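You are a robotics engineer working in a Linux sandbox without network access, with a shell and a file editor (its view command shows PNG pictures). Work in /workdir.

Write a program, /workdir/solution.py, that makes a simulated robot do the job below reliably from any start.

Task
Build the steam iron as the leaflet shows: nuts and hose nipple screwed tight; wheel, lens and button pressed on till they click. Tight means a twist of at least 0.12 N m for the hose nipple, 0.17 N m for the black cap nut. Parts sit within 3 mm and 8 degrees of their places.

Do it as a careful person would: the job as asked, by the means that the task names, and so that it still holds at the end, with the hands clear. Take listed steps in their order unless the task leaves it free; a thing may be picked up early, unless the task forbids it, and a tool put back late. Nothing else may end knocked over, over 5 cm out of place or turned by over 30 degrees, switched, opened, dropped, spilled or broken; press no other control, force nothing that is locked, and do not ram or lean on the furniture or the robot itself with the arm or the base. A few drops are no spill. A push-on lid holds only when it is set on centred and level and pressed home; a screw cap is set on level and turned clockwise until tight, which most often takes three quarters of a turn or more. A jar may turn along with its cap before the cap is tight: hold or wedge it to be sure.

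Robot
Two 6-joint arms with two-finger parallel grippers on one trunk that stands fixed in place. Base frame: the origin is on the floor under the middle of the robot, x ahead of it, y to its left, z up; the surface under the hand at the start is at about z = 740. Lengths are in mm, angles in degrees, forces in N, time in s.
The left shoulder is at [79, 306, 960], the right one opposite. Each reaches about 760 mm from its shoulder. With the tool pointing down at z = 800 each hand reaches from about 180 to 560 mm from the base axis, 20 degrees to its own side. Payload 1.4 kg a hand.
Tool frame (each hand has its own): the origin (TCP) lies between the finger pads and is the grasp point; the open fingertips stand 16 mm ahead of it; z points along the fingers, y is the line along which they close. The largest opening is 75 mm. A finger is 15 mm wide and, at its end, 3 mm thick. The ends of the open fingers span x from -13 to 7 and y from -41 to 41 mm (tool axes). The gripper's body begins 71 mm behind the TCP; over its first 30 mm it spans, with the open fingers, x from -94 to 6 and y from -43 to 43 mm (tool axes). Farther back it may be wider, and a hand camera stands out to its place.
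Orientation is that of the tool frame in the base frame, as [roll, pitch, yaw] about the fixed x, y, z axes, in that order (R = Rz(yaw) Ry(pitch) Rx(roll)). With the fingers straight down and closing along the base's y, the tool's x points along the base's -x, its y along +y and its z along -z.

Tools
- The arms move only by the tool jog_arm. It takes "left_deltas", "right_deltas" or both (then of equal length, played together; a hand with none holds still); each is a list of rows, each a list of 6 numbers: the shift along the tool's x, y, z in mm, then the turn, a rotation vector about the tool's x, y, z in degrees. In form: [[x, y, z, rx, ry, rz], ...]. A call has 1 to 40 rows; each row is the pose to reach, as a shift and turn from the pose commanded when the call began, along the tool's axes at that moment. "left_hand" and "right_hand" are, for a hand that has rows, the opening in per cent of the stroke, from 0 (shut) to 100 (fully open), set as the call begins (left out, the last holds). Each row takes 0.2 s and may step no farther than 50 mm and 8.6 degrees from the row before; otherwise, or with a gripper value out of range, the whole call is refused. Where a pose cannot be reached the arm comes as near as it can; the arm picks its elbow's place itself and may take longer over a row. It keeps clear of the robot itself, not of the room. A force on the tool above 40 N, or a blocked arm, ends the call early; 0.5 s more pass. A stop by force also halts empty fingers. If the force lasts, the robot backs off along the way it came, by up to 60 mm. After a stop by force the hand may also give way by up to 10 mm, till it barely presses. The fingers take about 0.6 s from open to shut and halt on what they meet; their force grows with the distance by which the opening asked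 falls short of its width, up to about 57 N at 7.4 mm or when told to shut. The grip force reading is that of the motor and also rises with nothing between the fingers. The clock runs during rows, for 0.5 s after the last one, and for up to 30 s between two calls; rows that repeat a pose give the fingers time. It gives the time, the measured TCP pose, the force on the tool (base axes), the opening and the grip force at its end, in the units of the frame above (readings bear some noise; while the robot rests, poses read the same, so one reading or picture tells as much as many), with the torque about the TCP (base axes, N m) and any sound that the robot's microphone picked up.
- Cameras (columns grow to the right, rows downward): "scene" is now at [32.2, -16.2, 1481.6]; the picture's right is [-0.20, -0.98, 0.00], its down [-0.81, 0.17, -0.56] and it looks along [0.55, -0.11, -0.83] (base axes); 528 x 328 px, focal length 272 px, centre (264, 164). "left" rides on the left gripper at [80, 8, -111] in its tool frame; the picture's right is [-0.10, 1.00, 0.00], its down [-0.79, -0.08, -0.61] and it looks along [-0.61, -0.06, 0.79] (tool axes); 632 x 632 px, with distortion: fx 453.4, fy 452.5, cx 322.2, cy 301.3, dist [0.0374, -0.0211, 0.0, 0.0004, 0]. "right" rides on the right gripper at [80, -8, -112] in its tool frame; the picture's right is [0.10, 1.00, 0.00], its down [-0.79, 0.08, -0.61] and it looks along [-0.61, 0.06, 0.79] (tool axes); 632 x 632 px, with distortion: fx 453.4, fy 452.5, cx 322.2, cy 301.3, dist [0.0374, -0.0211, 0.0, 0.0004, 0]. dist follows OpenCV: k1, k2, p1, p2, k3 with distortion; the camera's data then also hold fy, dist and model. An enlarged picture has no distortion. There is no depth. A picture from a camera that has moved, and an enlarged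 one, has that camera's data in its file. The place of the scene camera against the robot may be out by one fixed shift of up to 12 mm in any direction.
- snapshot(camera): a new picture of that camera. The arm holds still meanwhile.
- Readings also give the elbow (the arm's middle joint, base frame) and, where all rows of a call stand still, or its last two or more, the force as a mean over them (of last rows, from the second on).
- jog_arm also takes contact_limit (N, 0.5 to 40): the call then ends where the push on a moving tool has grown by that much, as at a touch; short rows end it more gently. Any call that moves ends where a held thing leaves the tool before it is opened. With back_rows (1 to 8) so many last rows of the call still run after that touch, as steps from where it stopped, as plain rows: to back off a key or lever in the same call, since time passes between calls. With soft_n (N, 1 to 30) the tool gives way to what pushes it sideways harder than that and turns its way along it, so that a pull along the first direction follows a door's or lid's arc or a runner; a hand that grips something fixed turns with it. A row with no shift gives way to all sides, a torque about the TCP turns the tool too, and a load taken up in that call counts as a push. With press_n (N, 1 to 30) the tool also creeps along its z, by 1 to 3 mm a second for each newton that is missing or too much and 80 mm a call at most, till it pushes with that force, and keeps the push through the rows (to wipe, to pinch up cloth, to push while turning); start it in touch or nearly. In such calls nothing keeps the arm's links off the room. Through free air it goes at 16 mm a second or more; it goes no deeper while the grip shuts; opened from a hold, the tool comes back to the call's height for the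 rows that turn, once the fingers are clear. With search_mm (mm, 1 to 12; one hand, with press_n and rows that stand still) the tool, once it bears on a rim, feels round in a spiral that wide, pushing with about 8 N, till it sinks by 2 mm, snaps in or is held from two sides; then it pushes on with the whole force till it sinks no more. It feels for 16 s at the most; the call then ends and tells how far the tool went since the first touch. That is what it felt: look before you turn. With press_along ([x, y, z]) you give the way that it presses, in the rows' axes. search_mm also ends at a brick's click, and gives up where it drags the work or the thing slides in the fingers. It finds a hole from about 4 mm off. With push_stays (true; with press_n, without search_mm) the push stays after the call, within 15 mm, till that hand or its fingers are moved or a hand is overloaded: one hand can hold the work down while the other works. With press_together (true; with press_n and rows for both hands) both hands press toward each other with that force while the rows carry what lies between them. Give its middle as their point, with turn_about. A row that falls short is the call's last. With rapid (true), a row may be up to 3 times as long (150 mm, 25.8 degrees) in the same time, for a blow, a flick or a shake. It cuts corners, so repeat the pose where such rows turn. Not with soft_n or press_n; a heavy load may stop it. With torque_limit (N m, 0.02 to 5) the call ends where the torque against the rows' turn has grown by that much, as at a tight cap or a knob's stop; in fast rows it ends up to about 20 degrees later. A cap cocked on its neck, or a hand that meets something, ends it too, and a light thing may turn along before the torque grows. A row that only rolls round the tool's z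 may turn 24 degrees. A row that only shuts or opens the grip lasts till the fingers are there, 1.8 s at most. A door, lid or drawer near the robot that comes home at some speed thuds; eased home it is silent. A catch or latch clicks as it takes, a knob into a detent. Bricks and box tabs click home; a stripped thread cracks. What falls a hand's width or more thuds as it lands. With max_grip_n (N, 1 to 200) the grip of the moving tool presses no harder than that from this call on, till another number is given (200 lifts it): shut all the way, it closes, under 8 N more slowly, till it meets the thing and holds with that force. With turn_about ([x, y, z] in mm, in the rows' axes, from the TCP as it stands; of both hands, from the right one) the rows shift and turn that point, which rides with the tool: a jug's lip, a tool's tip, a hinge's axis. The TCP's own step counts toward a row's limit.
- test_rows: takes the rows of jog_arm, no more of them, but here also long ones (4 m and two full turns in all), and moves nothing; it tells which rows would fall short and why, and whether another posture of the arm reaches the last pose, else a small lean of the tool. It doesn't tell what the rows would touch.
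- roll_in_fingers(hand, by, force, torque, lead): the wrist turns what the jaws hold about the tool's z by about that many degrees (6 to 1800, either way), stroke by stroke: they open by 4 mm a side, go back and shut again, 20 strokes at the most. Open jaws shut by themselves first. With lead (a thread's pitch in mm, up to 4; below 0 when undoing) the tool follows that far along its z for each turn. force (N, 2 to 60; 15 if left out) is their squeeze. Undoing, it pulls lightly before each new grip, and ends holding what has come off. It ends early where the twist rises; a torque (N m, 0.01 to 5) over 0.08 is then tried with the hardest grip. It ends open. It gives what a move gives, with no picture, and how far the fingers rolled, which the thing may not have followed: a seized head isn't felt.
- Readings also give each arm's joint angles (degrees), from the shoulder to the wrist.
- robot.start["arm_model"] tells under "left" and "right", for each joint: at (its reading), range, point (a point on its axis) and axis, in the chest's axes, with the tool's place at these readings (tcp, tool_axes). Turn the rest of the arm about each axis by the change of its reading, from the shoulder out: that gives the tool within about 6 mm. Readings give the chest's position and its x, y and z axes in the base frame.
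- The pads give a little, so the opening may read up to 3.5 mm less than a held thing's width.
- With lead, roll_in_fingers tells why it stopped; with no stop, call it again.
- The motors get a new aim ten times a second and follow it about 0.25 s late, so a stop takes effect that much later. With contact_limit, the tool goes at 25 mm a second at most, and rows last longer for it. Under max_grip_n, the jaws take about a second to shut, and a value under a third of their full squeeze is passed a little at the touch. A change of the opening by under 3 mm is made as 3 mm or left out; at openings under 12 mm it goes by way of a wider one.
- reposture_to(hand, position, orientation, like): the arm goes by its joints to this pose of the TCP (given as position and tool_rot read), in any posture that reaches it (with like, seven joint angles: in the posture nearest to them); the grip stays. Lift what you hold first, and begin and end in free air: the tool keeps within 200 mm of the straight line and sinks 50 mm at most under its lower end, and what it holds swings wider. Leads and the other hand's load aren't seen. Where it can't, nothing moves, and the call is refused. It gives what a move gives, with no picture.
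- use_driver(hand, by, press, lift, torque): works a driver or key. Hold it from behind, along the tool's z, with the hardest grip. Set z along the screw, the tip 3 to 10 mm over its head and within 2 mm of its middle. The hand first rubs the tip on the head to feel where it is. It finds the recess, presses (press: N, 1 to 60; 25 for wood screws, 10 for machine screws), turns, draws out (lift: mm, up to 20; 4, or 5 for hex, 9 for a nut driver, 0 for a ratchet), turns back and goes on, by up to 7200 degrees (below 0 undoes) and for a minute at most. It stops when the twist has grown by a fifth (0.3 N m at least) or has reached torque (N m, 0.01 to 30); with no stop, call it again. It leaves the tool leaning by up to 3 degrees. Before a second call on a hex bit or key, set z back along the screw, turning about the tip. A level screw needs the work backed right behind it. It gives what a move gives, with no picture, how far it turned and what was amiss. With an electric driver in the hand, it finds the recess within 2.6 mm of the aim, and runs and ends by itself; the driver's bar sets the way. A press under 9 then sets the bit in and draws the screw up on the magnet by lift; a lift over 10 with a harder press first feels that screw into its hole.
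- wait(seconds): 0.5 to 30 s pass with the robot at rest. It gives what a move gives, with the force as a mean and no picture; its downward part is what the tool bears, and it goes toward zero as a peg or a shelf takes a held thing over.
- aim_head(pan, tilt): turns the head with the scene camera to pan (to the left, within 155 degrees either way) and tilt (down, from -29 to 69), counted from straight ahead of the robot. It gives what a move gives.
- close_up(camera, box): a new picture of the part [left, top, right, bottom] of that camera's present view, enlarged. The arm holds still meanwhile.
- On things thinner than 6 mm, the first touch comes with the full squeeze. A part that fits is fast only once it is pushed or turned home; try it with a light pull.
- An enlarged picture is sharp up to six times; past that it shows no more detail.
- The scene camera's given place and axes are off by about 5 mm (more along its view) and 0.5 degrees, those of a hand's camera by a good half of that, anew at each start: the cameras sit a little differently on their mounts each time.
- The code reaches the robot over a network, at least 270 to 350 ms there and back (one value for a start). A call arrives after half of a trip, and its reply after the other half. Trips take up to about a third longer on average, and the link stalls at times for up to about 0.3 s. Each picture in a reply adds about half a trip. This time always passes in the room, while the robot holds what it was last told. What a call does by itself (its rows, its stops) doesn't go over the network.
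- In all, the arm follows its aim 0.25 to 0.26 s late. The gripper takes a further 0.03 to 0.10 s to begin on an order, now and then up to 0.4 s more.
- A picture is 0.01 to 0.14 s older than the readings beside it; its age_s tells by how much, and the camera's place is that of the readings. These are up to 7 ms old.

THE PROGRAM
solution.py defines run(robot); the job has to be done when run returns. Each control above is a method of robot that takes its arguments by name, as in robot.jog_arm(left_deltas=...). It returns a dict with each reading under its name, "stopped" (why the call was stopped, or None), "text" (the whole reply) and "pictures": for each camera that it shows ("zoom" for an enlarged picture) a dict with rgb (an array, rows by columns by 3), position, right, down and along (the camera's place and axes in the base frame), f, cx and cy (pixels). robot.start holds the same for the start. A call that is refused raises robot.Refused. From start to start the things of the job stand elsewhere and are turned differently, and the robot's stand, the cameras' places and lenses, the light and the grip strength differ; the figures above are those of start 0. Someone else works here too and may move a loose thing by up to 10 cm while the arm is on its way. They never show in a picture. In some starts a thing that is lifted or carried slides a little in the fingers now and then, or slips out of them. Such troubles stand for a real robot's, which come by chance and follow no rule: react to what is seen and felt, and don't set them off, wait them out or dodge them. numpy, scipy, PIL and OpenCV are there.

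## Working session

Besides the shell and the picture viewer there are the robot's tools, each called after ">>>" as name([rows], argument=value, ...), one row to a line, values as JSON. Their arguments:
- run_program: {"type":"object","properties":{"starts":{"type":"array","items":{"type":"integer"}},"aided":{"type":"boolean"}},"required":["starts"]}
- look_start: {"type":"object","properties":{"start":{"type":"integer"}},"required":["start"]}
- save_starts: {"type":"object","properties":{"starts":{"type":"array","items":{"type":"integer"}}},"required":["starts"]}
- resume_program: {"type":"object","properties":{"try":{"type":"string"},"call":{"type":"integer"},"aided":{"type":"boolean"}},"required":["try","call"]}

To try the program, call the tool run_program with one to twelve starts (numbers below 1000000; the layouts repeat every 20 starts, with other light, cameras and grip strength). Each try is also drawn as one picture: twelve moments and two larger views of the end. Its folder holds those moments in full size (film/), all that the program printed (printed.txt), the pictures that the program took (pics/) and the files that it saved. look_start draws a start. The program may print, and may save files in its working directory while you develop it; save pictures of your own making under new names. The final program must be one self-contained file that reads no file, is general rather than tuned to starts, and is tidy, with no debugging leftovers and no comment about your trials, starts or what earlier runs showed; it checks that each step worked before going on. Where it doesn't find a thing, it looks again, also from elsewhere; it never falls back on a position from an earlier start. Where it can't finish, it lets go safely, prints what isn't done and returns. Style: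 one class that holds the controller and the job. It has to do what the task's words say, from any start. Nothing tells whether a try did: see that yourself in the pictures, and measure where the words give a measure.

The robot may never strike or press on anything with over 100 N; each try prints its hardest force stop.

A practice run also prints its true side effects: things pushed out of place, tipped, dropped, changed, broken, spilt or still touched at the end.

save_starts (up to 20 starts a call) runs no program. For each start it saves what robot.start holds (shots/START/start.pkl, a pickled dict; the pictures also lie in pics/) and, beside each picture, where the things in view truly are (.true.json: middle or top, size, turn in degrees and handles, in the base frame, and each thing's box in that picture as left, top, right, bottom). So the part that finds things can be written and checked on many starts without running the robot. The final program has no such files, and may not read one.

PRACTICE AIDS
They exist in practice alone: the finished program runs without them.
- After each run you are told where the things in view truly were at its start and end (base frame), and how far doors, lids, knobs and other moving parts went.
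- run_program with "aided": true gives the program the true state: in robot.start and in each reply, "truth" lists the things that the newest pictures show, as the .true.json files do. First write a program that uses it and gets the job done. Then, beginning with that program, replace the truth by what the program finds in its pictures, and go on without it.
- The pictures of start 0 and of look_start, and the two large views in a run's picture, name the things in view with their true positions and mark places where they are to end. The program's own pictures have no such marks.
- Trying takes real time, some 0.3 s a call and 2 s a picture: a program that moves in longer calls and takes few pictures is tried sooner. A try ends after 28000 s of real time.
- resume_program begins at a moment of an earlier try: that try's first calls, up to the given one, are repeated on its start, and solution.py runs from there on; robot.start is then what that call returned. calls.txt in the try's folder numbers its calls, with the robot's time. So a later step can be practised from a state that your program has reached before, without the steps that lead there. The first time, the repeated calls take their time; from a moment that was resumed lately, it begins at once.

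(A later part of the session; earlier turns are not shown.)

```bash
cd /workdir && cat src/e_parts.py src/f_survey.py
```

```text
# ----------------------------------------------------------------------------- the parts
# Each part stands on z = 0. The long ones have their origin between the studs and x towards the heel.

TABLE, TRAY_FLOOR, TRAY_RIM = 740.0, 744.0, 756.0
STUD_X, STUD_TOP = 47.5, 141.6
SOLE_TOP, PAD_TOP, PLATE_TOP, STRIP_TOP, POST_TOP, HANDLE_TOP = 14.0, 23.0, 31.0, 59.8, 104.8, 126.8
FUSE_X, LENS_X, BUTTON_X, STUB = -25.9, -70.4, -74.3, (66.6, 34.8)


def hull_outline(nose, corner, heel, half_widths):
    return mirrored([(nose, 0)] + list(zip((-100, -80, -60, -40, -20, 0, 20, 45, 70, corner, heel), half_widths)))


def stud_holes(r, z):
    return join(ring(r, z, -STUD_X), ring(r, z, STUD_X))


def soleplate_shape():
    outline = hull_outline(-115.7, 87.6, 91.4, (12.8, 26.5, 37.3, 45.5, 50.9, 54.0, 54.9, 54.5, 53.5, 52.0, 48.1))
    pad = mirrored([(-40.5 - 21.3 * np.cos(a), 21.3 * np.sin(a)) for a in np.linspace(0, np.pi / 2, 5)] + [(57.9, 21.3)])
    stud = [(2.9, PAD_TOP), (2.9, 120.0), (2.9, STUD_TOP - 0.9), (2.0, STUD_TOP)]
    return join(slab(outline, 2.0, SOLE_TOP), slab(pad, SOLE_TOP, PAD_TOP, False),
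                *(lathe(stud, x, creases=(0, 1, 3)) for x in (-STUD_X, STUD_X)))


def element_shape():
    bend = [(-40.5 - 27.75 * np.sin(a), 27.75 * np.cos(a), 3.9) for a in np.linspace(0, np.pi, 9)]
    tube = [(60, 27.75, 3.9), *bend, (60, -27.75, 3.9)]
    return join(*(rod(a, b, 4.0) for a, b in zip(tube, tube[1:])), block(60, 75.8, 33, 0, 18.7),
                *(lathe([(2.9, 18.7), (2.9, 21.1)], 68, y) for y in (-22, 22)))


def cover_shape():
    outline = hull_outline(-111.0, 84.9, 88.7, (9.3, 23.0, 33.6, 42.5, 48.0, 51.1, 52.1, 51.6, 50.7, 49.4, 45.6))
    label = raised([(7.5, -42.9), (67.4, -42.9), (67.4, -27.1), (7.5, -27.1)], 35.5)
    return join(slab(outline, 0, 35.5, False), block(-79.2, 77.3, 18.85, 35.5, 45.3), wire(label, True),
                stud_holes(3.8, 45.3), ring(5.85, 45.3), lathe([(4, 45.3), (4, 50.2), (2.9, 51.4)], LENS_X),
                lathe([(7.7, 35.5), (7.7, 45.8), (3.85, 45.8), (3.85, 53.5), (3, 54.6)], *STUB, creases=(0, 1, 2, 4)))


SHAPES = {
    'soleplate': soleplate_shape(),
    'element': element_shape(),
    'plate': join(block(-57.35, 57.35, 25.85, 0.3, 7.8), stud_holes(3.5, 7.8), ring(6.5, 7.8, FUSE_X), ring(12.95, 7.8)),
    'cover': cover_shape(),
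    'handle': join(bar(-85.4, 67.3, 13.9, 22, 4.6), stud_holes(3.5, 22), lathe([(4, 22), (4, 27), (3.1, 28)], BUTTON_X)),
    'fuse': lathe([(5.9, 0.6), (5.9, 4), (5.7, 4), (5.7, 16.8), (5.9, 16.8), (5.9, 19.7), (5, 20.9)], creases=(0, 1, 4, 5, 6)),
    'thermostat': lathe([(12.45, 0), (12.45, 5.5), (12.45, 18.6), (11.6, 19.4), (4.5, 19.4), (4.5, 36.8), (3, 36.8),
                         (3, 44), (2, 45)], creases=(0, 1, 2, 4, 5, 8)),
    'spacer': join(lathe([(8, 0), (8, 15.5)]), ring(3.5, 14.8)),
    'wheel': join(lathe([(15.5, 0), (15.5, 12.3), (14.7, 13.7)]), ring(9.85, 14)),
    'lens': lathe([(7, 0), (7, 10.8), (5, 12.9)]),
    'nipple': join(lathe([(10.1, 0), (10.1, 12), (5.15, 12), (5.15, 21), (6.2, 22), (6.2, 26.9), (4.6, 28.6)],
                         creases=(0, 1, 2, 4, 5, 6)), ring(2.1, 28.6)),
    'post': join(lathe([(8.45, 0), (8.45, 45)]), ring(3.5, 44.5)),
    'washer': join(lathe([(9.3, 0), (9.3, 2.6)]), ring(3.5, 2.6)),
    'nut': lathe([(11.2, 0), (11.2, 15.6), (8.5, 18.2)]),
    'button': lathe([(7.7, 0), (7.7, 11), (5.75, 13)]),
}


# ----------------------------------------------------------------------------- finding the parts from above

MAP_X, MAP_Y = (150.0, 900.0), (-720.0, 720.0)
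LONG = ('soleplate', 'cover', 'plate', 'handle', 'element')

# Ranges of log(red / green), log(blue / green) and log brightness, counted from those of the bench.
COLOURS = {
    'table': ((-0.06, 0.06), (-0.06, 0.08), (-1.0, 0.5)),
    'tray': ((-0.15, 0.06), (0.25, 0.6), (-0.7, 0.6)),
    'steel': ((0.14, 0.28), (0.03, 0.18), (-0.4, 0.9)),
    'white': ((0.12, 0.32), (-0.02, 0.17), (0.5, 2.0)),
    'dark': ((0.12, 0.3), (0.05, 0.24), (-3.0, -0.3)),
    'black': ((-0.08, 0.26), (0.08, 0.45), (-3.0, -0.8)),
    'red': ((1.05, 3.0), (-0.4, 0.5), (-1.5, 0.6)),
    'brown': ((0.55, 1.0), (-0.16, 0.12), (-1.0, 0.2)),
    'copper': ((0.52, 0.8), (-0.4, -0.12), (-0.6, 0.7)),
    'cork': ((0.4, 0.54), (-0.42, -0.22), (-0.3, 0.7)),
    'yellow': ((0.3, 0.6), (-3.5, -1.1), (-0.35, 0.8)),
    'brass': ((0.15, 0.75), (-3.0, -0.5), (-2.0, -0.4)),
    'green': ((-0.8, -0.3), (-0.5, -0.12), (-1.3, 0.3)),
}


def spots(xs, ys, z):
    return cuboid(xs, ys, (z,))


def halo(r, height):
    """Points beside a round part that is seen from the side of -x."""
    points = circle(r + 3.5, 0, 12)
    points[points[:, 0] > 1, 2] = height
    return np.vstack([points, spots((0,), (-r - 3.5, r + 3.5), height / 2)])


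def hull_halo(z):
    return raised(hull_outline(-127, 96, 101, (23, 36, 47, 55, 60, 63, 64, 64, 63, 61, 25)), z)


# Where each part shows which colour; the first colour is the one that is sought.
SWATCHES = {
    'soleplate': {'steel': np.vstack([spots((-25, 0, 25, 50, 80), (-44, 44), 13), spots((-102, -90, 83), (0,), 13),
                                      spots((-70,), (-26, 26), 13)]), 'ground': hull_halo(6)},
    'cover': {'dark': spots((-60, -25, 20, 35, 60, 72), (-14, 14), 45), 'ground': hull_halo(20),
              'steel': np.vstack([spots((-45, -20), (-32, 32), 35), spots((5, 25, 45), (40,), 35), spots((-97, -90), (0,), 35)])},
    'plate': {'dark': np.vstack([spots((-53, -26, 0, 26, 53), (-21, 21), 8), spots((20, 26, 32), (0,), 8)]),
              'ground': np.vstack([spots((-50, 0, 50), (-33, 33), 4), spots((-64, 64), (-20, 20), 4), spots((0, FUSE_X), (0,), 6)])},
    'handle': {'cork': spots((-81, -60, -30, 0, 30, 62), (-8, 8), 22),
               'ground': np.vstack([spots((-70, -10, 50), (-24, 24), 11), spots((-96, 78), (-8, 8), 11)])},
    'element': {'copper': np.vstack([spots((-40, -10, 20, 45), (-28, 28), 6), spots((-62,), (-19, 19), 6), [(-70, 0, 6)]]),
                'white': spots((68,), (-29, -10, 10, 29), 19), 'ground': spots((-30, 0, 30), (-40, -15, 15, 40), 2)},
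    'thermostat': {'green': np.array([(-12, 0, 12), (-9, 8, 12), (-9, -8, 12), (-8, 0, 19), (0, 9, 19), (0, -9, 19)]),
                   'ground': halo(12.5, 19)},
    'wheel': {'steel': circle(6, 14, 6), 'dark': circle(12.5, 14, 8), 'ground': halo(15.5, 13)},
    'post': {'black': cuboid((-7,), (-4, 4), (6, 18, 30, 39)), 'dark': circle(6, 45, 6), 'ground': halo(8.5, 45)},
    'nut': {'dark': np.vstack([circle(7, 18, 6), [(0, 0, 18)]]), 'black': spots((-10,), (-4, 4), 7), 'ground': halo(11.2, 16)},
    'nipple': {'brass': np.vstack([circle(7.5, 12, 6), [(-10, 0, 6), (-5, 0, 18)]]), 'ground': halo(10.2, 29)},
    'spacer': {'white': circle(5.8, 15.5, 8), 'ground': halo(8, 15.5)},
    'lens': {'yellow': circle(3.5, 13, 6), 'ground': halo(7, 12)},
    'button': {'red': circle(4, 13, 6), 'ground': halo(7.7, 12)},
    'fuse': {'brown': cuboid((-5.3,), (-2, 2), (8, 12)), 'steel': circle(2, 21, 4), 'ground': halo(6, 21)},
    'washer': {'steel': circle(6.5, 2.6, 10), 'ground': circle(14, 0, 12)},
}


def camera_pose(picture):
    u, _, v = np.linalg.svd(np.c_[picture['right'], picture['down'], picture['along']])
    return pose(picture['position'], u @ v)


def map_points(rows, columns, z=TRAY_FLOOR):
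    return np.stack(np.broadcast_arrays(MAP_X[1] - rows, MAP_Y[1] - columns, z), -1)


def table_map(pictures):
    """Joins head pictures to one that looks straight down, a pixel to a mm at the trays' floor, and gives its camera."""
    eye = camera_pose(pictures[0])[:3, 3]
    floor = map_points(*np.mgrid[:MAP_X[1] - MAP_X[0], :MAP_Y[1] - MAP_Y[0]])
    total, weights = np.zeros(floor.shape, np.float32), np.full(floor.shape[:2], 1e-6, np.float32)
    for picture in pictures:
        local = apply(inverse(camera_pose(picture)), floor)
        uv = local[..., :2] / local[..., 2:] * picture['f'] + [picture['cx'] - 0.5, picture['cy'] - 0.5]
        weight = np.minimum(uv, picture['rgb'].shape[1::-1] - uv - 1).min(2).clip(0, 30)
        total += weight[..., None] * sample(np.asarray(picture['rgb'], np.float32), uv)
        weights += weight
    return ({'rgb': total / weights[..., None], 'f': eye[2] - TRAY_FLOOR, 'cx': MAP_Y[1] - eye[1] + 0.5,
             'cy': MAP_X[1] - eye[0] + 0.5}, pose(eye, np.array([[0, -1, 0], [-1, 0, 0], [0, 0, -1.0]])))


def colour_maps(image):
    """How well each pixel fits each colour, from 0 to 1."""
    logs = np.log(image + 4)
    tone = np.dstack([logs[..., 0] - logs[..., 1], logs[..., 2] - logs[..., 1], logs.mean(2)])
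    tone -= np.median(tone[(tone[..., 0] < -0.1) & (tone[..., 1] < tone[..., 0] + 0.33) & (tone[..., 2] > 3)], 0)

    def match(ranges):
        miss = [np.maximum(np.maximum(low - tone[..., k], tone[..., k] - high), 0) / soft
                for k, ((low, high), soft) in enumerate(zip(ranges, (0.04, 0.05, 0.12)))]
        return np.exp(-sum(m * m for m in miss))

    def smooth(values):
        return cv2.GaussianBlur(cv2.resize(values, None, fx=0.1, fy=0.1, interpolation=cv2.INTER_AREA), (0, 0), 2.5)

    ground = np.maximum(match(COLOURS['table']), match(COLOURS['tray']))
    tone[..., 2] -= cv2.resize(smooth(ground * (tone[..., 2] - 0.05)) / (smooth(ground) + 0.02), ground.shape[::-1])
    maps = {name: match(ranges) for name, ranges in COLOURS.items()}
    return dict(maps, ground=np.maximum(maps['table'], maps['tray']))


def likely_poses(view, camera, colours, kind, z, allowed, count):
    """The best poses, with their scores, at which a part's swatches lie on their colours."""
    swatches = SWATCHES[kind]
    key, points = next(iter(swatches.items()))
    stride, size = (4, 41) if kind in LONG else (1, 7)
    near = cv2.blur(colours[key] * allowed, (size * (2 if kind == 'element' else 1),) * 2) > 0.08
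    rows, columns = (stride * k for k in np.nonzero((near & allowed)[::stride, ::stride]))
    if not len(rows):
        return []
    eye = camera[:3, 3]
    places = eye + (map_points(rows, columns) - eye) * (eye[2] - z - points[0, 2]) / (eye[2] - TRAY_FLOOR)
    places[:, 2] = z
    away = np.arctan2(places[:, 1] - eye[1], places[:, 0] - eye[0])
    yaws = [np.full(len(places), a) for a in np.radians(np.arange(0, 360, 6))] if kind in LONG else [away]
    scores = np.ones((len(yaws), len(places)))
    for score, yaw in zip(scores, yaws):
        for colour, points in swatches.items():
            keep = np.flatnonzero(score > 0.15)
            turned = np.exp(1j * yaw[keep])[:, None] * (points[:, 0] + 1j * points[:, 1])
            world = places[keep, None] + np.stack(np.broadcast_arrays(turned.real, turned.imag, points[:, 2]), -1)
            uv = project(view, camera, world)[0].round().astype(int).clip(0, np.array(allowed.shape[::-1]) - 1)
            score[keep] *= 0.05 + 0.95 * colours[colour][uv[..., 1], uv[..., 0]].mean(1)
    found = []
    while len(found) < count and scores.max() > 0.15:
        k, i = np.unravel_index(scores.argmax(), scores.shape)
        found.append((scores[k, i], level(places[i], yaws[k][i])))
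        alike = np.abs(wrap(np.array(yaws) - yaws[k][i])) < 1.0
        scores[alike & (np.linalg.norm(places - places[i], axis=1) < (40 if kind in LONG else 15))] = 0
    return found


def refined(view, camera, kind, T, score, fitted):
    """Fits a part, with what is fitted to it, to the map; gives the score with the edges' say, and the pose."""
    frames = {'map': (None, camera), kind: (None, T), **{name: (kind, place) for name, place in fitted.items()}}
    shapes = {name: SHAPES[kind_of(name)] for name in [kind, *fitted]}
    sights, doubt = [(view, name) for name in shapes], spread(5, 5, 0, 0, 0, 4) if kind in LONG else spread(3, 3, 0, 0, 0, 0)
    frames, support, _ = fit(frames, shapes, sights, {kind: doubt}, [(view, list(shapes))])
    shares, counts = np.transpose(support)
    return score * (shares @ counts) / max(counts.sum(), 1), frames[kind][1]


def lies_on(mask, points):
    rows, columns = (np.array([MAP_X[1], MAP_Y[1]]) - points[:, :2]).astype(int).T
    return 0 <= min(rows.min(), columns.min()) and rows.max() < len(mask) and columns.max() < mask.shape[1] and mask[rows, columns].all()


def cover_up(mask, view, camera, T, shape):
    """Clears the pixels that a body takes up."""
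    outline = cv2.convexHull(project(view, camera, apply(T, shape['skin']))[0].astype(np.float32))
    cv2.fillConvexPoly(mask, outline.round().astype(np.int32), 0)


def blobs(mask, closing, least):
    """The outlines of the large patches of a mask."""
    mask = cv2.morphologyEx(mask.astype(np.uint8), cv2.MORPH_OPEN, np.ones((3, 3), np.uint8))
    mask = cv2.morphologyEx(mask, cv2.MORPH_CLOSE, np.ones((closing, closing), np.uint8))
    outlines = cv2.findContours(mask, cv2.RETR_EXTERNAL, cv2.CHAIN_APPROX_NONE)[0]
    return [outline[:, 0] for outline in outlines if cv2.contourArea(outline) > least]


TRAY = make_shape(hulls=[cuboid((s * 152, s * 160), (-133, 133), (0, 16)) for s in (1, -1)]
                  + [cuboid((-160, 160), (s * 125, s * 133), (0, 16)) for s in (1, -1)])
RIB_HEIGHT = 8.0
RIB = make_shape(hulls=[cuboid((-12, 12), (-4, 4), (-RIB_HEIGHT, 0))])
LEAFLET = make_shape(hulls=[np.vstack([spots((0, 193), (-215, 215), 0), spots((96,), (-215, 215), 266)])])


def find_trays(colours, eye):
    """The trays' poses, with x along their longer side."""
    poses = []
    for outline in blobs(colours['tray'] > 0.6, 5, 35000):
        corners = map_points(*cv2.boxPoints(cv2.minAreaRect(outline)).T[::-1])
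        corners = eye + (corners - eye) * (eye[2] - TRAY_RIM + 4) / (eye[2] - TRAY_FLOOR)
        side = max(corners[1] - corners[0], corners[2] - corners[1], key=np.linalg.norm)
        poses.append(level([*corners.mean(0)[:2], TABLE], np.arctan2(side[1], side[0])))
    return poses


def near_edge(outline):
    """The middle and the direction, away from the robot, of a patch's edge on the robot's side."""
    lowest = np.zeros(outline[:, 0].max() + 1)
    np.maximum.at(lowest, outline[:, 0], outline[:, 1])
    columns = np.flatnonzero(lowest > np.median(lowest[lowest > 0]) - 45)
    points = map_points(lowest[columns], columns)[:, :2]
    dx, dy, x, y = cv2.fitLine(points.astype(np.float32), cv2.DIST_WELSCH, 0, 0.01, 0.01).ravel()
    middle = np.mean(points[[0, -1], 1])
    return level((x + (middle - y) * dx / dy, middle, TABLE), np.arctan(-dx / dy))
```

```bash
cd /workdir && cat src/g_plan.py src/z_dev.py
```

```text
# ----------------------------------------------------------------------------- the job and the ways to hold its parts

IRON = 'soleplate'

# In the leaflet's order: part, its seat on the soleplate, the height at which its foot meets its guide, how it ends.
STEPS = (
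    ('element', (0, 0, SOLE_TOP), PAD_TOP, 'lay'),
    ('plate', (0, 0, PAD_TOP), STUD_TOP, 'slide'),
    ('fuse', (FUSE_X, 0, PAD_TOP), PLATE_TOP, 'push'),
    ('thermostat', (0, 0, PAD_TOP), PLATE_TOP, 'lay'),
    ('spacer', (-STUD_X, 0, PLATE_TOP), STUD_TOP, 'slide'),
    ('spacer', (STUD_X, 0, PLATE_TOP), STUD_TOP, 'slide'),
    ('cover', (0, 0, STRIP_TOP - 45.3), STUD_TOP - 33, 'slide'),
    ('wheel', (0, 0, STRIP_TOP + 1), PAD_TOP + 45, 'snap'),
    ('lens', (LENS_X, 0, STRIP_TOP), STRIP_TOP + 6, 'snap'),
    ('nipple', (*STUB, STRIP_TOP), STRIP_TOP + 9.2, 'screw'),
    ('post', (-STUD_X, 0, STRIP_TOP), STUD_TOP, 'slide'),
    ('post', (STUD_X, 0, STRIP_TOP), STUD_TOP, 'slide'),
    ('handle', (0, 0, POST_TOP), STUD_TOP, 'slide'),
    ('washer', (-STUD_X, 0, HANDLE_TOP), STUD_TOP, 'slide'),
    ('washer', (STUD_X, 0, HANDLE_TOP), STUD_TOP, 'slide'),
    ('nut', (-STUD_X, 0, HANDLE_TOP + 2.8), STUD_TOP, 'screw'),
    ('nut', (STUD_X, 0, HANDLE_TOP + 2.8), STUD_TOP, 'screw'),
    ('button', (BUTTON_X, 0, HANDLE_TOP), HANDLE_TOP + 6, 'snap'),
)
TIGHT = {'nipple': 0.12, 'nut': 0.17}

# The parts whose seat moves with another part than the soleplate.
GUIDES = {'fuse': 'plate', 'thermostat': 'plate', 'wheel': 'thermostat', 'lens': 'cover', 'nipple': 'cover', 'button': 'handle'}

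# Where a part is gripped: x, y and the height of the fingertips; the tool's yaws in the part's frame; the width held.
GRIPS = {
    'soleplate': [((x, 0, z), range(0, 360, 15), 5.8) for x in (-STUD_X, STUD_X) for z in (70, 100, 131)],
    'element': [((68, 21, 11), (90,), 15.8), ((68, -21, 11), (-90,), 15.8), ((68, 0, 5), (0, 180), 66)],
    'plate': [((x, 0, 2), (0, 180), 51.7) for x in (-32, 0, 32)],
    'cover': [((x, 0, 37.5), (0, 180), 37.7) for x in (-25, 0, 25)] + [((*STUB, 46.5), (-64, 116), 7.7)],
    'handle': [((x, 0, 6), (0, 180), 27.8) for x in (-25, 0, 25)],
    'fuse': [((0, 0, 11), (0,), 11.6)],
    'thermostat': [((0, 0, 26), (0,), 9), ((0, 0, 38), (0,), 6)],
    'spacer': [((0, 0, 5), (0,), 16)],
    'wheel': [((0, 0, 4), (0,), 31)],
    'lens': [((0, 0, 3), (0,), 14)],
    'nipple': [((0, 0, 2.5), (0,), 20.2)],
    'post': [((0, 0, 20), (0,), 16.9)],
    'washer': [((0, 0, -3), (0,), 18.6)],
    'nut': [((0, 0, 3), (0,), 22.4)],
    'button': [((0, 0, 3), (0,), 15.4)],
}
TILTS = (0, -13, 13, 24, 35, 44, 50, 55)
PAD = np.array([0.0, 0.0, 9.0])
ROBOT = make_shape(hulls=[cuboid((100, 172), (-450, 450), (TABLE, 925))])


def kind_of(name):
    return name.split()[0]


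@functools.lru_cache(None)
def holds(kind):
    """The tool poses in a part's frame by which it can be held: with widths, costs and whether they hold it firmly."""
    found = []
    for ((x, y, z), yaws, width), tilt in itertools.product(GRIPS[kind], TILTS):
        for yaw in np.radians(yaws):
            T = tool_pose((0, 0, 0), yaw, np.radians(tilt)) @ pose(-PAD)
            tip = apply(T, gripper_shape(0)['skin'][:8])[:, 2].min()
            cost, firm = (tilt / 20) ** 2 + (width < 8) + 5 * (width > 60), abs(y) < 25
            if kind == IRON:
                cost, firm = cost + 8 * np.cos(yaw) ** 2 + z / 60, abs(np.cos(yaw)) < 0.4 and z < 120
            elif kind != 'element':
                cost += abs(x) / 50
            found.append((pose((x, y, z - tip)) @ T, width, cost + 4 * (not firm), firm))
    return [np.array(column) for column in zip(*found)]


def spins(kind):
    """The turns about its axis that leave a part the same."""
    return np.array([level((0, 0, 0), yaw) for yaw in np.radians([0] if kind in LONG else range(0, 360, 15))])


def solid_world(bodies):
    """Joins (shape, pose) pairs to one shape in their common frame."""
    solids = [(normals @ T[:3, :3].T, offsets - normals @ T[:3, :3].T @ T[:3, 3], apply(T, centre), radius)
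              for shape, T in bodies for normals, offsets, centre, radius in shape['solids']]
    return {'skin': np.vstack([apply(T, shape['skin']) for shape, T in bodies]), 'solids': solids}


def distance(solids, points, limit):
    """How far points stay outside of convex solids, up to limit; negative within them."""
    if len(points):
        centres, radii = (np.array([solid[k] for solid in solids]) for k in (2, 3))
        near = cdist(centres, points) < radii[:, None] + limit
        for k in np.flatnonzero(near.any(1)):
            limit = min(limit, (points[near[k]] @ solids[k][0].T + solids[k][1]).max(1).min())
    return limit


def clearance(shape, T, world, limit):
    points, skin = apply(T, shape['skin']), world['skin']
    skin = skin[((skin > points.min(0) - limit) & (skin < points.max(0) + limit)).all(1)]
    return distance(world['solids'], points, distance(shape['solids'], apply(inverse(T), skin), limit))


def crowding(T, width, world, floor):
    """What it costs to have the gripper this near to other things and its body this near to the floor."""
    shape = gripper_shape(round(width))
    if apply(T, shape['skin'][shape['skin'][:, 2] < -30])[:, 2].min() < floor + 10:
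        return np.inf
    room = clearance(shape, T, world, 6.0)
    return np.inf if room < 0.8 else 3 * (1 - room / 6) ** 2


def opening_for(width, room):
    return min(width + 2 * room, 75.0)


@functools.lru_cache(None)
def seatings(index):
    """For a step, by hold and spin: the tool's pose on the soleplate, the cost, and the height of letting go."""
    kind, seat, entry, ending = STEPS[index]
    world = solid_world([(SHAPES[IRON], np.eye(4))] + [(SHAPES[step[0]], pose(step[1])) for step in STEPS[:index]])
    grips, widths, _, firm = holds(kind)
    tools = pose(seat) @ spins(kind) @ grips[:, None]
    costs, drops = np.full(tools.shape[:2], np.inf), np.zeros(tools.shape[:2])
    for k in np.ndindex(costs.shape):
        for drop in (0, 5, 10, 20, 30, 42) if ending == 'slide' else (0,):
            if firm[k[0]] and drop / 12 < costs[k] and drop <= max(entry - seat[2] - 7, 0):
                cost = drop / 12 + crowding(lifted(tools[k], drop), opening_for(widths[k[0]], 3), world, 0)
                if cost < costs[k]:
                    costs[k], drops[k] = cost, drop
    return tools, costs, drops


def carried_doubt(grip, doubt):
    """A covariance about the pads, in the tool's axes, as one of the part that is held by this grip."""
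    R, p = grip[:3, :3], apply(grip, PAD)
    move = np.block([[R, np.cross(p, R.T).T], [np.zeros((3, 3)), R]])
    return move @ doubt @ move.T


def longest_run(flags):
    """The slice of the longest stretch of true flags."""
    edges = np.flatnonzero(np.diff(np.r_[0, flags, 0])).reshape(-1, 2)
    return slice(*max(edges, key=np.ptp, default=(0, 0)))


# ---- development only
import pickle, time, traceback
np.set_printoptions(precision=2, suppress=True, linewidth=220)


_make_view, _fit = make_view, fit
LAST = {}


def make_view(picture, frame):
    return dict(_make_view(picture, frame), source={k: v for k, v in picture.items() if k != 'rgb'})


def fit(frames, shapes, sights, free, searches=()):
    LAST.update(frames=frames, sights=sights, free=free, searches=searches, time=time.time())
    return _fit(frames, shapes, sights, free, searches)


class Dev(IronBuilder):
    pictures = 0
    count = 0
    calls = 0

    def __init__(self, robot):
        self.file = open('log.txt', 'w')
        super().__init__(robot)

    def log(self, *words):
        def show(w):
            if isinstance(w, np.ndarray) and w.shape == (6,):
                return str(np.r_[w[:3], np.degrees(w[3:])])
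            return '%.2f' % w if isinstance(w, float) else str(w)
        print('%6.1f c%d' % (self.reading['clock'], self.calls), *map(show, words), file=self.file, flush=True)
        if words[0] in ('check', 'stroke'):
            self.truth()

    known = None

    def truth(self):
        things = self.known['things'] if isinstance(self.known, dict) else self.known or []
        for sole in [t for t in things if t['name'] == 'soleplate']:
            back = inverse(level(sole['centre'], np.radians(sole['yaw'])))
            words = ['%s %s z%s t%s y%s' % (t['name'].split()[-1], apply(back, t['centre'])[:2].round(1), [z - 740 for z in t['foot_top_z']], t.get('tilt'), t['yaw'])
                     for t in things if t is not sole and (np.abs(apply(back, t['centre'])[:2]) < (110, 55)).all()]
            self.log('   truth', sole['centre'], sole['yaw'], ' | '.join(words))

    def call(self, tool, **arguments):
        reply = super().call(tool, **arguments)
        self.calls += 1
        if reply.get('truth'):
            self.known = reply['truth']
        for picture in reply.get('pictures', {}).values():
            picture['index'] = self.pictures
            self.pictures += 1
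        if 'left_position' in reply:
            text = [l for l in reply['text'].split('\n') if not l.startswith(('stops so far', 'left_', 'right_', 'clock', 'chest', 'head pan', 'left joints allow', 'right joints allow'))]
            if text and TALK:
                self.log('   text', tool, ' | '.join(text)[:400])
        return reply

    def drive(self, hand, goals, *a, **k):
        reply = super().drive(hand, goals, *a, **k)
        self.log('   drive', hand, len(goals), 'left deg', np.degrees(goals[-1] - self.angles[hand]).round(2).tolist(),
                 'mm', gap(self.read(hand), forward(hand, goals[-1]))[:3], 'F', list(map(float, self.reading[hand + '_ft_force'])), 'w', self.width(hand))
        return reply

    def note(self, hand, frames, shapes, sights, support, shares):
        self.count += 1
        views = list({id(v): v for v, _ in sights}.values())
        tiles, ids, spent = [], [id(v) for v in views], time.time() - LAST['time']
        pickle.dump(dict(frames=LAST['frames'], free=LAST['free'], hand=hand, width=self.width(hand), names=list(self.shapes), fitted=frames,
                         views=[(v['source'], v['frame']) for v in views], sights=[(ids.index(id(v)), n) for v, n in sights],
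                         searches=[(ids.index(id(v)), n) for v, n in LAST['searches'] if id(v) in ids]), open('look%03d.pkl' % self.count, 'wb'))
        for view in views:
            im = np.ascontiguousarray((255 * (view['image'].clip(0, 255) / 255) ** 0.7).astype('u1'))
            for v, name in sights:
                if v is view:
                    edges = model_edges(frames, shapes, view, name)
                    if len(edges[0]):
                        uv, normal, _, _ = edge_geometry(frames, view, name, *edges)
                        o, c = edge_candidates(view, uv, normal, 3)
                        for (u, w), ok in zip(uv, ((np.abs(o) < 1.5) * c).max(1) > 0.05):
                            cv2.circle(im, (int(u * 16), int(w * 16)), 13, (0, 255, 0) if ok else (255, 0, 255), -1, cv2.LINE_AA, 4)
            tiles.append(np.pad(im, ((0, 632 - im.shape[0]), (0, 0), (0, 0))) if im.shape[0] < 632 else im[:632])
        if tiles:
            cv2.imwrite('look%03d.jpg' % self.count, np.hstack(tiles)[..., ::-1], [1, 85])
        self.log('  look %d' % self.count, '%.1fs' % spent, np.array(shares), hand, 'hand moved', gap(self.frames[hand][1], frames[hand][1]),
                 ' '.join('%s%d:%.2f/%d' % (n[:4], [id(x) for x in views].index(id(v)), s, c) for (v, n), (s, c) in zip(sights, support) if c > 8))
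        for name in self.carried(hand):
            self.log('     load moved', gap(frames[hand][1] @ self.frames[name][1], world_pose(frames, name)))

    def choose_station(self):
        t = time.time()
        T = super().choose_station()
        now = self.where(IRON)
        self.log('station', now[:2, 3], np.degrees(yaw_of(now)), '->', T[:2, 3], np.degrees(yaw_of(T)), 'edge', self.edge[0, 3], time.time() - t)
        return T

    def prepare(self):
        if not self.robot.start['clock']:
            return super().prepare()
        import base64, zlib
        state = min((pickle.loads(zlib.decompress(base64.b64decode(x))) for x in STATES),
                    key=lambda state: np.abs(np.array(state['key']) - [self.reading[h + '_position'] for h in SIDE]).max())
        self.__dict__.update(state)
        self.shapes = {name: SHAPES[kind_of(name)] for name in state['names']}
        self.fixtures = [((ROBOT, TRAY, LEAFLET, RIB)[k], T) for k, T in state['fix']]
        self.overview, self.known = state['over'], None
        self.log('resumed', np.array(state['key']) - [self.reading[h + '_position'] for h in SIDE])

    def begin(self):
        index = self.done
        if getattr(self, 'saved', None) != self.calls:
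            self.saved = self.calls
            state = {k: v for k, v in self.__dict__.items() if k not in ('robot', 'file', 'shapes', 'fixtures', 'overview', 'reading')}
            state['names'] = list(self.shapes)
            state['fix'] = [([ROBOT, TRAY, LEAFLET, RIB].index(s) if 0 else [id(x) for x in (ROBOT, TRAY, LEAFLET, RIB)].index(id(s)), T) for s, T in self.fixtures]
            state['over'] = {k: self.overview[k] for k in ('f', 'centre', 'frame')}
            state['over']['image'] = np.zeros(self.overview['image'].shape, 'u1')[..., :1]
            state['key'] = [list(self.reading[h + '_position']) for h in SIDE]
            pickle.dump(state, open('state_%02d_c%d.pkl' % (index, self.calls), 'wb'))
            if index >= STOP_AT:
                raise KeyError('stop')


TALK, STOP_AT = True, 99


def run(robot):
    job = Dev(robot)
    try:
        job.build()
    except Exception as trouble:
        job.log(traceback.format_exc())
        print('FAILED at step', job.done, repr(trouble)[:150])
```

```bash
cd /workdir && sed -n 1,420p src/h_robot.py
```

```text
# ----------------------------------------------------------------------------- the controller and the job

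CLEAR = STUD_TOP + 20
# How far a part that would hide the iron is held to the side while the iron is sought.
ASIDE = {'cover': 95, 'handle': 45}
# Where a part is aimed, from its seat, in one trial after the other.
TRIALS = ((0, 0), (0, 0), (0, 0), (0.8, 0), (-0.4, 0.7), (-0.4, -0.7))
# For each joint: how far it trails its command, how far it hangs off it, and its play against the motor.
FRICTION = np.radians([[0.62, 0], [1.3, -0.22], [0.87, -0.19], [0.84, 0], [0.85, 0], [0.77, 0]])
PLAY = np.radians([0.18, 0.03, 0.03, 0.1, 0.11, 0.07])
# The most that friction in the wrist adds to the reading of a twist, in N m.
WRIST_DRAG = 0.17
# The readings' error: a pose that holds only nearby, offsets of the joints, and a shift of the whole arm.
NEARBY = spread(1.2, 1.2, 1.2, 0.35, 0.35, 0.35)
ERROR = block_diag(NEARBY, np.radians(1.6) ** 2 * np.eye(6), np.diag([100.0, 100.0, 9.0]))


class IronBuilder:
    def __init__(self, robot):
        self.robot, self.reading = robot, robot.start
        self.command = {hand: self.read(hand) for hand in SIDE}
        self.angles = {hand: joints(hand, self.read(hand)) for hand in SIDE}
        self.error, self.error_doubt = {}, {}
        self.doubt_readings()
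        self.friction = {hand: FRICTION.copy() for hand in SIDE}
        self.friction_doubt = {hand: np.tile(np.radians(0.18) ** 2 * np.eye(2), (6, 1, 1)) for hand in SIDE}
        self.frames, self.shapes, self.doubts = {}, {}, {}
        self.fixtures, self.edge, self.bare, self.overview = [], None, None, None
        self.parked, self.unladen, self.hold = set(), {}, None
        self.done, self.snapped = 0, False

    # ------------------------------------------------------------------------- the arms

    def call(self, tool, **arguments):
        reply = getattr(self.robot, tool)(**arguments)
        self.snapped |= re.search('heard:.*(snap|click)', reply['text']) is not None
        if 'left_position' in reply:
            self.reading = reply
            for hand in SIDE:
                motors = joints(hand, self.read(hand))
                self.angles[hand] = self.angles[hand].clip(motors - PLAY, motors + PLAY)
        return reply

    def read(self, hand):
        R = Rotation.from_euler('xyz', self.reading[hand + '_tool_rot'], degrees=True)
        return pose(self.reading[hand + '_position'], R.as_matrix())

    def width(self, hand):
        return self.reading[hand + '_gripper_width']

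    def doubt_readings(self):
        for hand in SIDE:
            self.error[hand], self.error_doubt[hand] = np.zeros(len(ERROR)), ERROR.copy()

    def tool(self, hand, error=None):
        """Where the tool truly is, as far as the readings' error is known."""
        error = self.error[hand] if error is None else error
        return pose(error[12:]) @ nudged(forward(hand, self.angles[hand] + error[6:12]), error[:6])

    def aim(self, hand, T):
        """What the joints read when the tool is truly at T."""
        error, T = self.error[hand], np.array(T)
        T[..., :3, 3] -= error[:3] + error[12:]
        T[..., :3, :3] = Rotation.from_rotvec(-error[3:6]).as_matrix() @ T[..., :3, :3]
        return joints(hand, T) - error[6:12]

    def effort(self, hand, T):
        return strain(self.aim(hand, T))

    def resync(self, hand):
        """Makes the command known again after a call that chose its own end."""
        T = forward(hand, (self.angles[hand] + self.friction[hand][:, 1]).clip(JOINT_LOW, JOINT_HIGH))
        self.command[hand] = self.read(hand)
        with contextlib.suppress(self.robot.Refused):
            self.call('reposture_to', hand=hand, position=T[:3, 3].tolist(),
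                      orientation=Rotation.from_matrix(T[:3, :3]).as_euler('xyz', degrees=True).tolist())
            self.command[hand] = T

    def jog(self, hand, poses, opening=None, **options):
        """Commands these poses, a row each, and gives the last reply."""
        rows, last = [], self.command[hand]
        for T in poses:
            change = gap(last, T)
            rows += [nudged(last, share * change) for share in np.linspace(0, 1, int(span(change) / 48) + 2)[1:]]
            last = T
        if opening is not None:
            options[hand + '_hand'] = float(np.clip(opening / 0.75, 0, 100))
        for first in range(0, len(rows), 40):
            twists = [pose_twist(inverse(self.command[hand]) @ T) for T in rows[first:first + 40]]
            options[hand + '_deltas'] = [np.r_[t[:3], np.degrees(t[3:])].round(3).tolist() for t in twists]
            reply = self.call('jog_arm', **options)
            self.command[hand] = rows[first + len(twists) - 1]
            if reply['stopped']:
                self.resync(hand)
                break
        self.parked.discard(hand)
        return reply

    def drive(self, hand, goals, opening=None, learn=True, **options):
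        """Takes the joints through their goals, leading each by its friction band."""
        band, hang = self.friction[hand].T
        start = self.angles[hand]
        reached, sense, commands = start, np.zeros(6), []
        for goal in goals:
            driven = np.abs(goal - reached) > np.where((goal - reached) * sense > 0, 0, np.radians(0.12))
            self.angles[hand] = np.where(driven & ((goal - reached) * sense < 0), reached, self.angles[hand])
            sense = np.where(driven, np.sign(goal - reached), sense)
            reached = np.where(driven, goal, reached)
            commands.append(forward(hand, reached + sense * band + hang))
        reply = self.jog(hand, commands + commands[-1:], opening, **options)
        if learn and not reply['stopped']:
            lag = joints(hand, self.command[hand]) - self.angles[hand]
            for k in np.flatnonzero(np.abs(reached - goals[max(len(goals) - 4, 0)] if len(goals) > 3 else reached - start) > np.radians(0.5)):
                sight, doubt = np.array([sense[k], 1.0]), self.friction_doubt[hand][k]
                variance = sight @ doubt @ sight + np.radians(0.2) ** 2
                gain, bound = doubt @ sight / variance, 2 * np.sqrt(variance)
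                self.friction[hand][k] += gain * np.clip(lag[k] - sight @ self.friction[hand][k], -bound, bound)
                doubt += np.diag(np.radians([0.02, 0.04]) ** 2) - np.outer(gain, sight @ doubt)
        return reply

    def follow(self, hand, *legs, speed=42.0, last=1.5, opening=None, **options):
        """Runs along legs of true poses and slows down between them."""
        goals = []
        for leg in legs:
            path = self.aim(hand, leg)
            goals += paced(hand, path.clip(JOINT_LOW - 0.03, JOINT_HIGH + 0.03), speed, last if leg is legs[-1] else 8.0)
        reply = self.drive(hand, goals, opening, **options)
        if reply['stopped']:
            raise RuntimeError('the %s arm was stopped: %s' % (hand, reply['stopped']))
        return reply

    def move(self, hand, goal, **options):
        return self.follow(hand, line(self.tool(hand), goal), **options)

    def miss(self, hand, goal, point, long=False, swinging=False):
        """The weighted error of a point that rides with the tool, and how the joints change it.

        With swinging, it is the error that is left once the shoulder has taken the point to the goal's height.
        """
        J = slopes(lambda angles: forward(hand, angles) @ pose(point), self.angles[hand])
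        if swinging:
            J[:2] -= np.outer(J[:2, 1] / J[2, 1], J[2])
        J *= np.array([1, 1, 0.15 if swinging else 0.45, 20, 20, 48 if long else 4])[:, None]
        return J @ (self.aim(hand, goal) - self.angles[hand]), J

    def settle(self, hand, goal, tolerance, *measure):
        """Corrects what friction left over, with those joints that do it best."""
        for _ in range(5):
            miss, J = self.miss(hand, goal, *measure)
            if np.linalg.norm(miss) < tolerance:
                return
            scatter = (J ** 2).sum(0) * np.radians([0.1, 0.18, 0.25, 0.18, 0.13, 0.14]) ** 2
            ways = []
            for chosen in map(np.array, list(itertools.product((False, True), repeat=6))[1:]):
                step = np.zeros(6)
                step[chosen] = np.linalg.lstsq(J[:, chosen], miss, rcond=None)[0]
                ways.append((((miss - J @ step) ** 2).sum() + 0.6 * scatter[chosen].sum() + 100 * step @ step, step))
            step = min(ways, key=lambda way: way[0])[1]
            run_up = np.sign(step) * np.maximum(np.abs(step), np.radians(0.55))
            shares = (0.6, 0.3, 0) if np.allclose(run_up, step) else (1, 1, 0.6, 0.3, 0)
            self.drive(hand, [self.angles[hand] + step - share * run_up for share in shares])

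    def carried(self, hand):
        return [name for name in self.shapes if self.frames[name][0] == hand]

    def aloft(self, hand, T, height, fits=lambda T: True):
        """T raised to a height, and drawn in as far as it takes for the arm to reach it and for it to fit."""
        T = lifted(T, max(height - T[2, 3], 0))
        inward = pose(-4 * unit((T[:3, 3] - arm_base(hand)) * [1, 1, 0]))
        for _ in range(60):
            if self.aim(hand, T)[2] > JOINT_LOW[2] and fits(T):
                break
            T = inward @ T
        return T

    def route(self, hand, goal):
        """The legs of a way up, over everything, past the leaflet and down to the goal."""
        bulk = np.vstack([gripper_shape(75)['skin']]
                         + [apply(self.frames[name][1], self.shapes[name]['skin']) for name in self.carried(hand)])
        tall = solid_world([body for body in self.fixtures if body[0] is LEAFLET] or [(ROBOT, np.eye(4))])['solids']
        start = self.tool(hand)
        height = TABLE + CLEAR - min((bulk @ T[2, :3]).min() for T in (start, goal))
        up, down = ([self.aloft(hand, T, z) for z in np.linspace(T[2, 3], max(height, T[2, 3]), 20)] for T in (start, goal))
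        over = [self.aloft(hand, forward(hand, q), height, lambda T: distance(tall, apply(T, bulk), 15) >= 15)
                for q in np.linspace(joints(hand, up[-1]), joints(hand, down[-1]), 40)]
        over = up[-1:] + over + down[-1:]
        return [leg for leg in (up, over, down[::-1]) if leg is over or span(gap(leg[0], leg[-1])) > 1]

    def travel(self, hand, goal, opening=None):
        for other in set(SIDE) - self.parked - {hand}:
            self.park(other)
        self.follow(hand, *self.route(hand, goal), opening=opening)
        self.error[hand][:6] = self.error_doubt[hand][:6] = self.error_doubt[hand][:, :6] = 0
        self.error_doubt[hand][:6, :6] = NEARBY

    def park(self, hand):
        """Takes an arm out of the other's way and out of the head camera's view."""
        self.follow(hand, *self.route(hand, tool_pose((130, 590 * SIDE[hand], 950), np.radians(70) * SIDE[hand])), last=8.0)
        self.parked.add(hand)

    def rise(self, hand, height):
        T = self.tool(hand)
        self.follow(hand, [self.aloft(hand, T, z) for z in np.linspace(T[2, 3], height, 20)], speed=25.0, last=5.0)

    def push(self, hand, force, **options):
        """Pushes straight down for a moment."""
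        self.call('jog_arm', press_n=force, press_along=(-self.read(hand)[2, :3]).tolist(), **options,
                  **{hand + '_deltas': [[0] * 6] * 10})
        self.resync(hand)

    def set_fingers(self, hand, opening):
        self.jog(hand, [self.command[hand]], opening)

    def relax(self, hand):
        """Stops pushing."""
        self.drive(hand, [self.angles[hand]])

    def open_fingers(self, hand, opening):
        self.friction[hand], self.friction_doubt[hand] = self.unladen.pop(hand, (self.friction[hand], self.friction_doubt[hand]))
        self.relax(hand)
        self.set_fingers(hand, opening)

    # ------------------------------------------------------------------------- the eyes

    def where(self, name):
        return world_pose(self.frames, name)

    def add(self, name, parent, T, doubt):
        self.frames[name], self.shapes[name], self.doubts[name] = (parent, T), SHAPES[kind_of(name)], doubt

    def forget(self, name):
        del self.frames[name], self.shapes[name], self.doubts[name]

    def loose(self):
        return [name for name in self.shapes if self.frames[name][0] is None and name != IRON]

    def assembly(self):
        return [name for name in self.shapes if IRON in lineage(self.frames, name)]

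    def world(self, without=()):
        """Everything that stands on the table, as one shape."""
        return solid_world(self.fixtures + [(shape, self.where(name)) for name, shape in self.shapes.items()
                                            if name not in without and self.frames[name][0] not in SIDE])

    def tray_under(self, point):
        for shape, T in self.fixtures:
            if shape is TRAY and (np.abs(apply(inverse(T), point)[:2]) < (160, 133)).all():
                return T
        return None

    def floor(self, point):
        return TABLE if self.tray_under(point) is None else TRAY_FLOOR

    def find_mount(self, hand):
        """Places a hand's camera on its tool by the fingers that it sees."""
        picture, camera = self.robot.start['pictures'][hand], hand + ' camera'
        frames = {hand: (None, np.eye(4)), camera: (hand, inverse(self.read(hand)) @ camera_pose(picture))}
        view = make_view(picture, camera)
        self.frames.update(fit(frames, {hand: finger_outline(self.width(hand))}, [(view, hand)],
                               {camera: spread(3, 3, 3, 0.3, 0.3, 0.3)}, [(view, [hand])])[0])

    def enlarge(self, camera, view, point, zoom):
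        """A close-up about a point, from the camera that took view."""
        size = np.array(view['image'].shape[1::-1])
        corner = (project(view, self.where(view['frame']), point)[0] - size / zoom / 2).clip(0, size - size / zoom)
        reply = self.call('close_up', camera=camera, box=np.r_[corner, corner + size / zoom].round(1).tolist())
        return make_view(reply['pictures']['zoom'], view['frame'])

    def in_view(self, view, name):
        uv, local = project(view, self.where(view['frame']), apply(self.where(name), self.shapes[name]['skin']))
        inside = (uv > 0).all(1) & (uv < view['image'].shape[1::-1]).all(1) & (local[:, 2] > 40) & (local[:, 2] < 1000)
        return inside.mean() > 0.1

    def error_slopes(self, hand):
        """How the tool moves, along its own axes, with each part of the readings' error."""
        back = self.tool(hand)[:3, :3].T
        return block_diag(back, back) @ slopes(lambda error: self.tool(hand, error), self.error[hand])

    def leeway(self, name):
        """How far a body may have been pushed, or have slid in the fingers."""
        parent, T = self.frames[name]
        if parent in SIDE:
            return carried_doubt(inverse(T), spread(3, 0.3, 3, 1, 6, 1))
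        yaw = 4 * (kind_of(name) in LONG)
        return spread(1, 1, 4, 1, 1, yaw / 4) if parent else spread(6, 6, 0, 0, 0, yaw)

    def drift(self, name):
        """How far a frame may get from where it was seen, by the next look."""
        if name == 'head':
            return spread(0.6, 0.6, 0.6, 0.05, 0.05, 0.05)
        long, parent = kind_of(name) in LONG, self.frames[name][0]
        if parent is None:
            return spread(0.6, 0.6, 0, 0, 0, 0.3 * long)
        return spread(0.2, 0.2, 0.05, 0.03, 0.03, 0.15 * long) if parent == IRON else spread(0.2, 0.2, 0.2, 0.15, 0.3, 0.15)

    def look(self, hand, wanted, spot=None, zoom=3.0):
        """Fits the hand and all that it sees to new pictures, and tells whether the wanted bodies were found.

        A spot is also seen enlarged, from the hand and from the head.
        """
        error, doubt, G = self.error[hand], self.error_doubt[hand], self.error_slopes(hand)
        doubt[:6, :6] += NEARBY / 12
        self.frames[hand], prior = (None, self.tool(hand)), G @ doubt @ G.T
        views = [make_view(self.call('snapshot', camera=hand)['pictures'][hand], hand + ' camera')]
        if spot is not None:
            views += [self.enlarge(hand, views[0], spot, zoom), self.enlarge('scene', self.overview, spot, 6)]
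        sights = [(view, name) for view in views for name in self.shapes if self.in_view(view, name)]
        searches = []
        for view in views:
            names = sorted((name for seen_in, name in sights if seen_in is view), key=lambda name: -len(self.shapes[name]['skin']))
            searches += [(view, [name for name in names if hand not in lineage(self.frames, name)])]
            searches += [(view, [name]) for name in names if view is views[0] and self.frames[name][0] != IRON]
        moving = {frame for view, name in sights for frame in lineage(self.frames, name) + [view['frame']]}
        shapes = {**self.shapes, hand: gripper_shape(round(self.width(hand)))}
        for shifted in ((), wanted):
            free = {name: self.doubts[name] + (self.leeway(name) if name in shifted else 0) for name in sorted(moving & set(self.doubts))}
            frames, support, doubts = fit(self.frames, shapes, sights, {hand: prior, **free}, searches)
            shares = [share_found(frames, sights, support, name) for name in wanted]
            self.note(hand, frames, shapes, sights, support, shares)  #dev
            if min(shares) > (0.45 if shifted else 0.55):
                self.frames, gain = frames, doubt @ G.T @ np.linalg.inv(prior)
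                doubt -= gain @ (prior - doubts.pop(hand)) @ gain.T
                for _ in range(3):
                    error += gain @ pose_twist(inverse(self.tool(hand)) @ frames[hand][1])
                self.doubts.update({name: left + self.drift(name) for name, left in doubts.items()})
                return True
        return False

    def find(self, hand, wanted, spot=None, zoom=3.0):
        if not self.look(hand, wanted, spot, zoom):
            raise RuntimeError('the %s is not seen where it was' % ' or the '.join(map(kind_of, wanted)))

    def table_pictures(self):
        """Enlarged head pictures that cover the table within the arms' reach."""
        for hand in sorted(set(SIDE) - self.parked):
            self.park(hand)
        self.call('aim_head', pan=0, tilt=58)
        picture = self.call('snapshot', camera='scene')['pictures']['scene']
        self.overview, size = make_view(picture, 'head'), np.array(picture['rgb'].shape[1::-1])
        self.frames['head'], self.doubts['head'] = (None, camera_pose(picture)), spread(7, 7, 7, 0.5, 0.5, 0.5)
        uv = project(self.overview, camera_pose(picture), spots((190, 850), (-680, 680), TRAY_FLOOR))[0]
        low, high, tile = uv.min(0).clip(0), uv.max(0).clip(None, size), size / 4
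        counts = np.ceil((high - low) / (tile - 3)).astype(int)
        corners = itertools.product(*(np.linspace(a, b, n) for a, b, n in zip(low, high - tile, counts)))
        return [self.call('close_up', camera='scene', box=np.r_[corner, corner + tile].round(1).tolist())['pictures']['zoom']
                for corner in corners]

    def survey(self):
        """Finds the table's edge, the trays, the leaflet, the iron and the parts that are still loose."""
        picture, camera = table_map(self.table_pictures())
        view = make_view(picture, 'map')
        colours = colour_maps(view['image'])
        bench = max(blobs(colours['ground'] > 0.5, 9, 0), key=cv2.contourArea)
        free = cv2.fillConvexPoly(np.zeros(view['image'].shape[:2], np.uint8), cv2.convexHull(bench), 1)
        self.edge = near_edge(bench)
        self.fixtures = [(ROBOT, np.eye(4))] + [(TRAY, T) for T in find_trays(colours, camera[:3, 3])]
        paper = (np.maximum(colours['white'], colours['steel']) > 0.5) & (free > 0)
        for outline in sorted((b for b in blobs(paper, 15, 8000) if b[:, 1].min() < 100), key=len)[-1:]:
            self.fixtures.append((LEAFLET, near_edge(outline)))
            cv2.fillPoly(free, [outline], 0)
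        for name in self.loose():
            self.forget(name)
        top = free.copy()
        self.find_iron(view, camera, colours, free)
        for kind in SWATCHES:
            names = ['%s %d' % (kind, k) for k, step in enumerate(STEPS) if step[0] == kind]
            names = [name for name in names if name not in self.shapes]
            z = TRAY_FLOOR + RIB_HEIGHT * (kind == 'washer')
            guesses = likely_poses(view, camera, colours, kind, z, free > 0, len(names) + 2) if names else []
            found = sorted((refined(view, camera, kind, T, score, {}) for score, T in guesses), key=lambda found: -found[0])
            self.log('survey', kind, [(round(float(score), 2), T[:2, 3].round().tolist()) for score, T in found]) if names else 0  #dev
            for name, (score, T) in zip(names, found):
                if score > 0.3:
                    cover_up(free, view, camera, T, SHAPES[kind])
                    self.add_loose(name, T, camera[:3, 3])
        self.bare = cv2.blur(np.where(free, colours['ground'], 1) * top, (15, 15)) > 0.4

    def find_iron(self, view, camera, colours, free):
        """Finds the iron by the large parts that it bears, or near where it stood last."""
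        fitted = {name: self.frames[name][1] for name in self.assembly() if name != IRON}
        marks = {kind_of(name): T for name, T in fitted.items() if kind_of(name) in ('cover', 'handle')} or {IRON: np.eye(4)}
        guesses = [(0.6, self.where(IRON))] if fitted else []
        for kind, place in marks.items():
            found = likely_poses(view, camera, colours, kind, TABLE + place[2, 3], free > 0, 4)
            guesses += [(0.6 if fitted else score, lifted(T, -place[2, 3])) for score, T in found]
        found = [refined(view, camera, IRON, T, score, fitted) for score, T in guesses]
        self.log('survey iron', [(round(float(score), 2), T[:2, 3].round().tolist(), round(np.degrees(yaw_of(T)))) for score, T in found])  #dev
        score, T = max(found, key=lambda found: found[0], default=(0, None))
        if score < 0.25:
            raise RuntimeError('the iron was not found')
        self.add(IRON, None, T, spread(3, 3, 0.1, 0.05, 0.05, 2))
        for name in self.assembly():
            cover_up(free, view, camera, self.where(name), self.shapes[name])

    def add_loose(self, name, T, eye):
        """Takes note of a part that was seen from eye as if it stood in a tray."""
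        tray, on_rib = self.tray_under(T[:3, 3]), kind_of(name) == 'washer'
        if tray is None:
            T, on_rib = pose((T[:3, 3] - eye) * (TABLE - T[2, 3]) / (T[2, 3] - eye[2])) @ T, False
        if on_rib:
            self.fixtures.append((RIB, level(T[:3, 3], yaw_of(tray))))
        self.add(name, None, T, spread(3, 3, 4 if on_rib else 0.1, 0.05, 0.05, 2 * (kind_of(name) in LONG)))

    # ------------------------------------------------------------------------- choosing the way

    def part_for(self, index):
        """The part for a step: the one that is under way, or else the nearest of its kind."""
        kind = STEPS[index][0]
        names = [name for name in self.shapes if kind_of(name) == kind]
        begun = [name for name in names if self.frames[name][0] in SIDE] + self.assembly()[index + 1:]
        loose = sorted((name for name in names if self.frames[name][0] is None), key=lambda name: self.where(name)[0, 3])
        if not begun + loose:
            raise RuntimeError('no %s was found' % kind)
        return (begun + loose)[0]

    def takings(self, name):
        """By hand, hold and spin: the cost of gripping a part where it stands."""
        grips, widths, costs, _ = holds(kind_of(name))
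```

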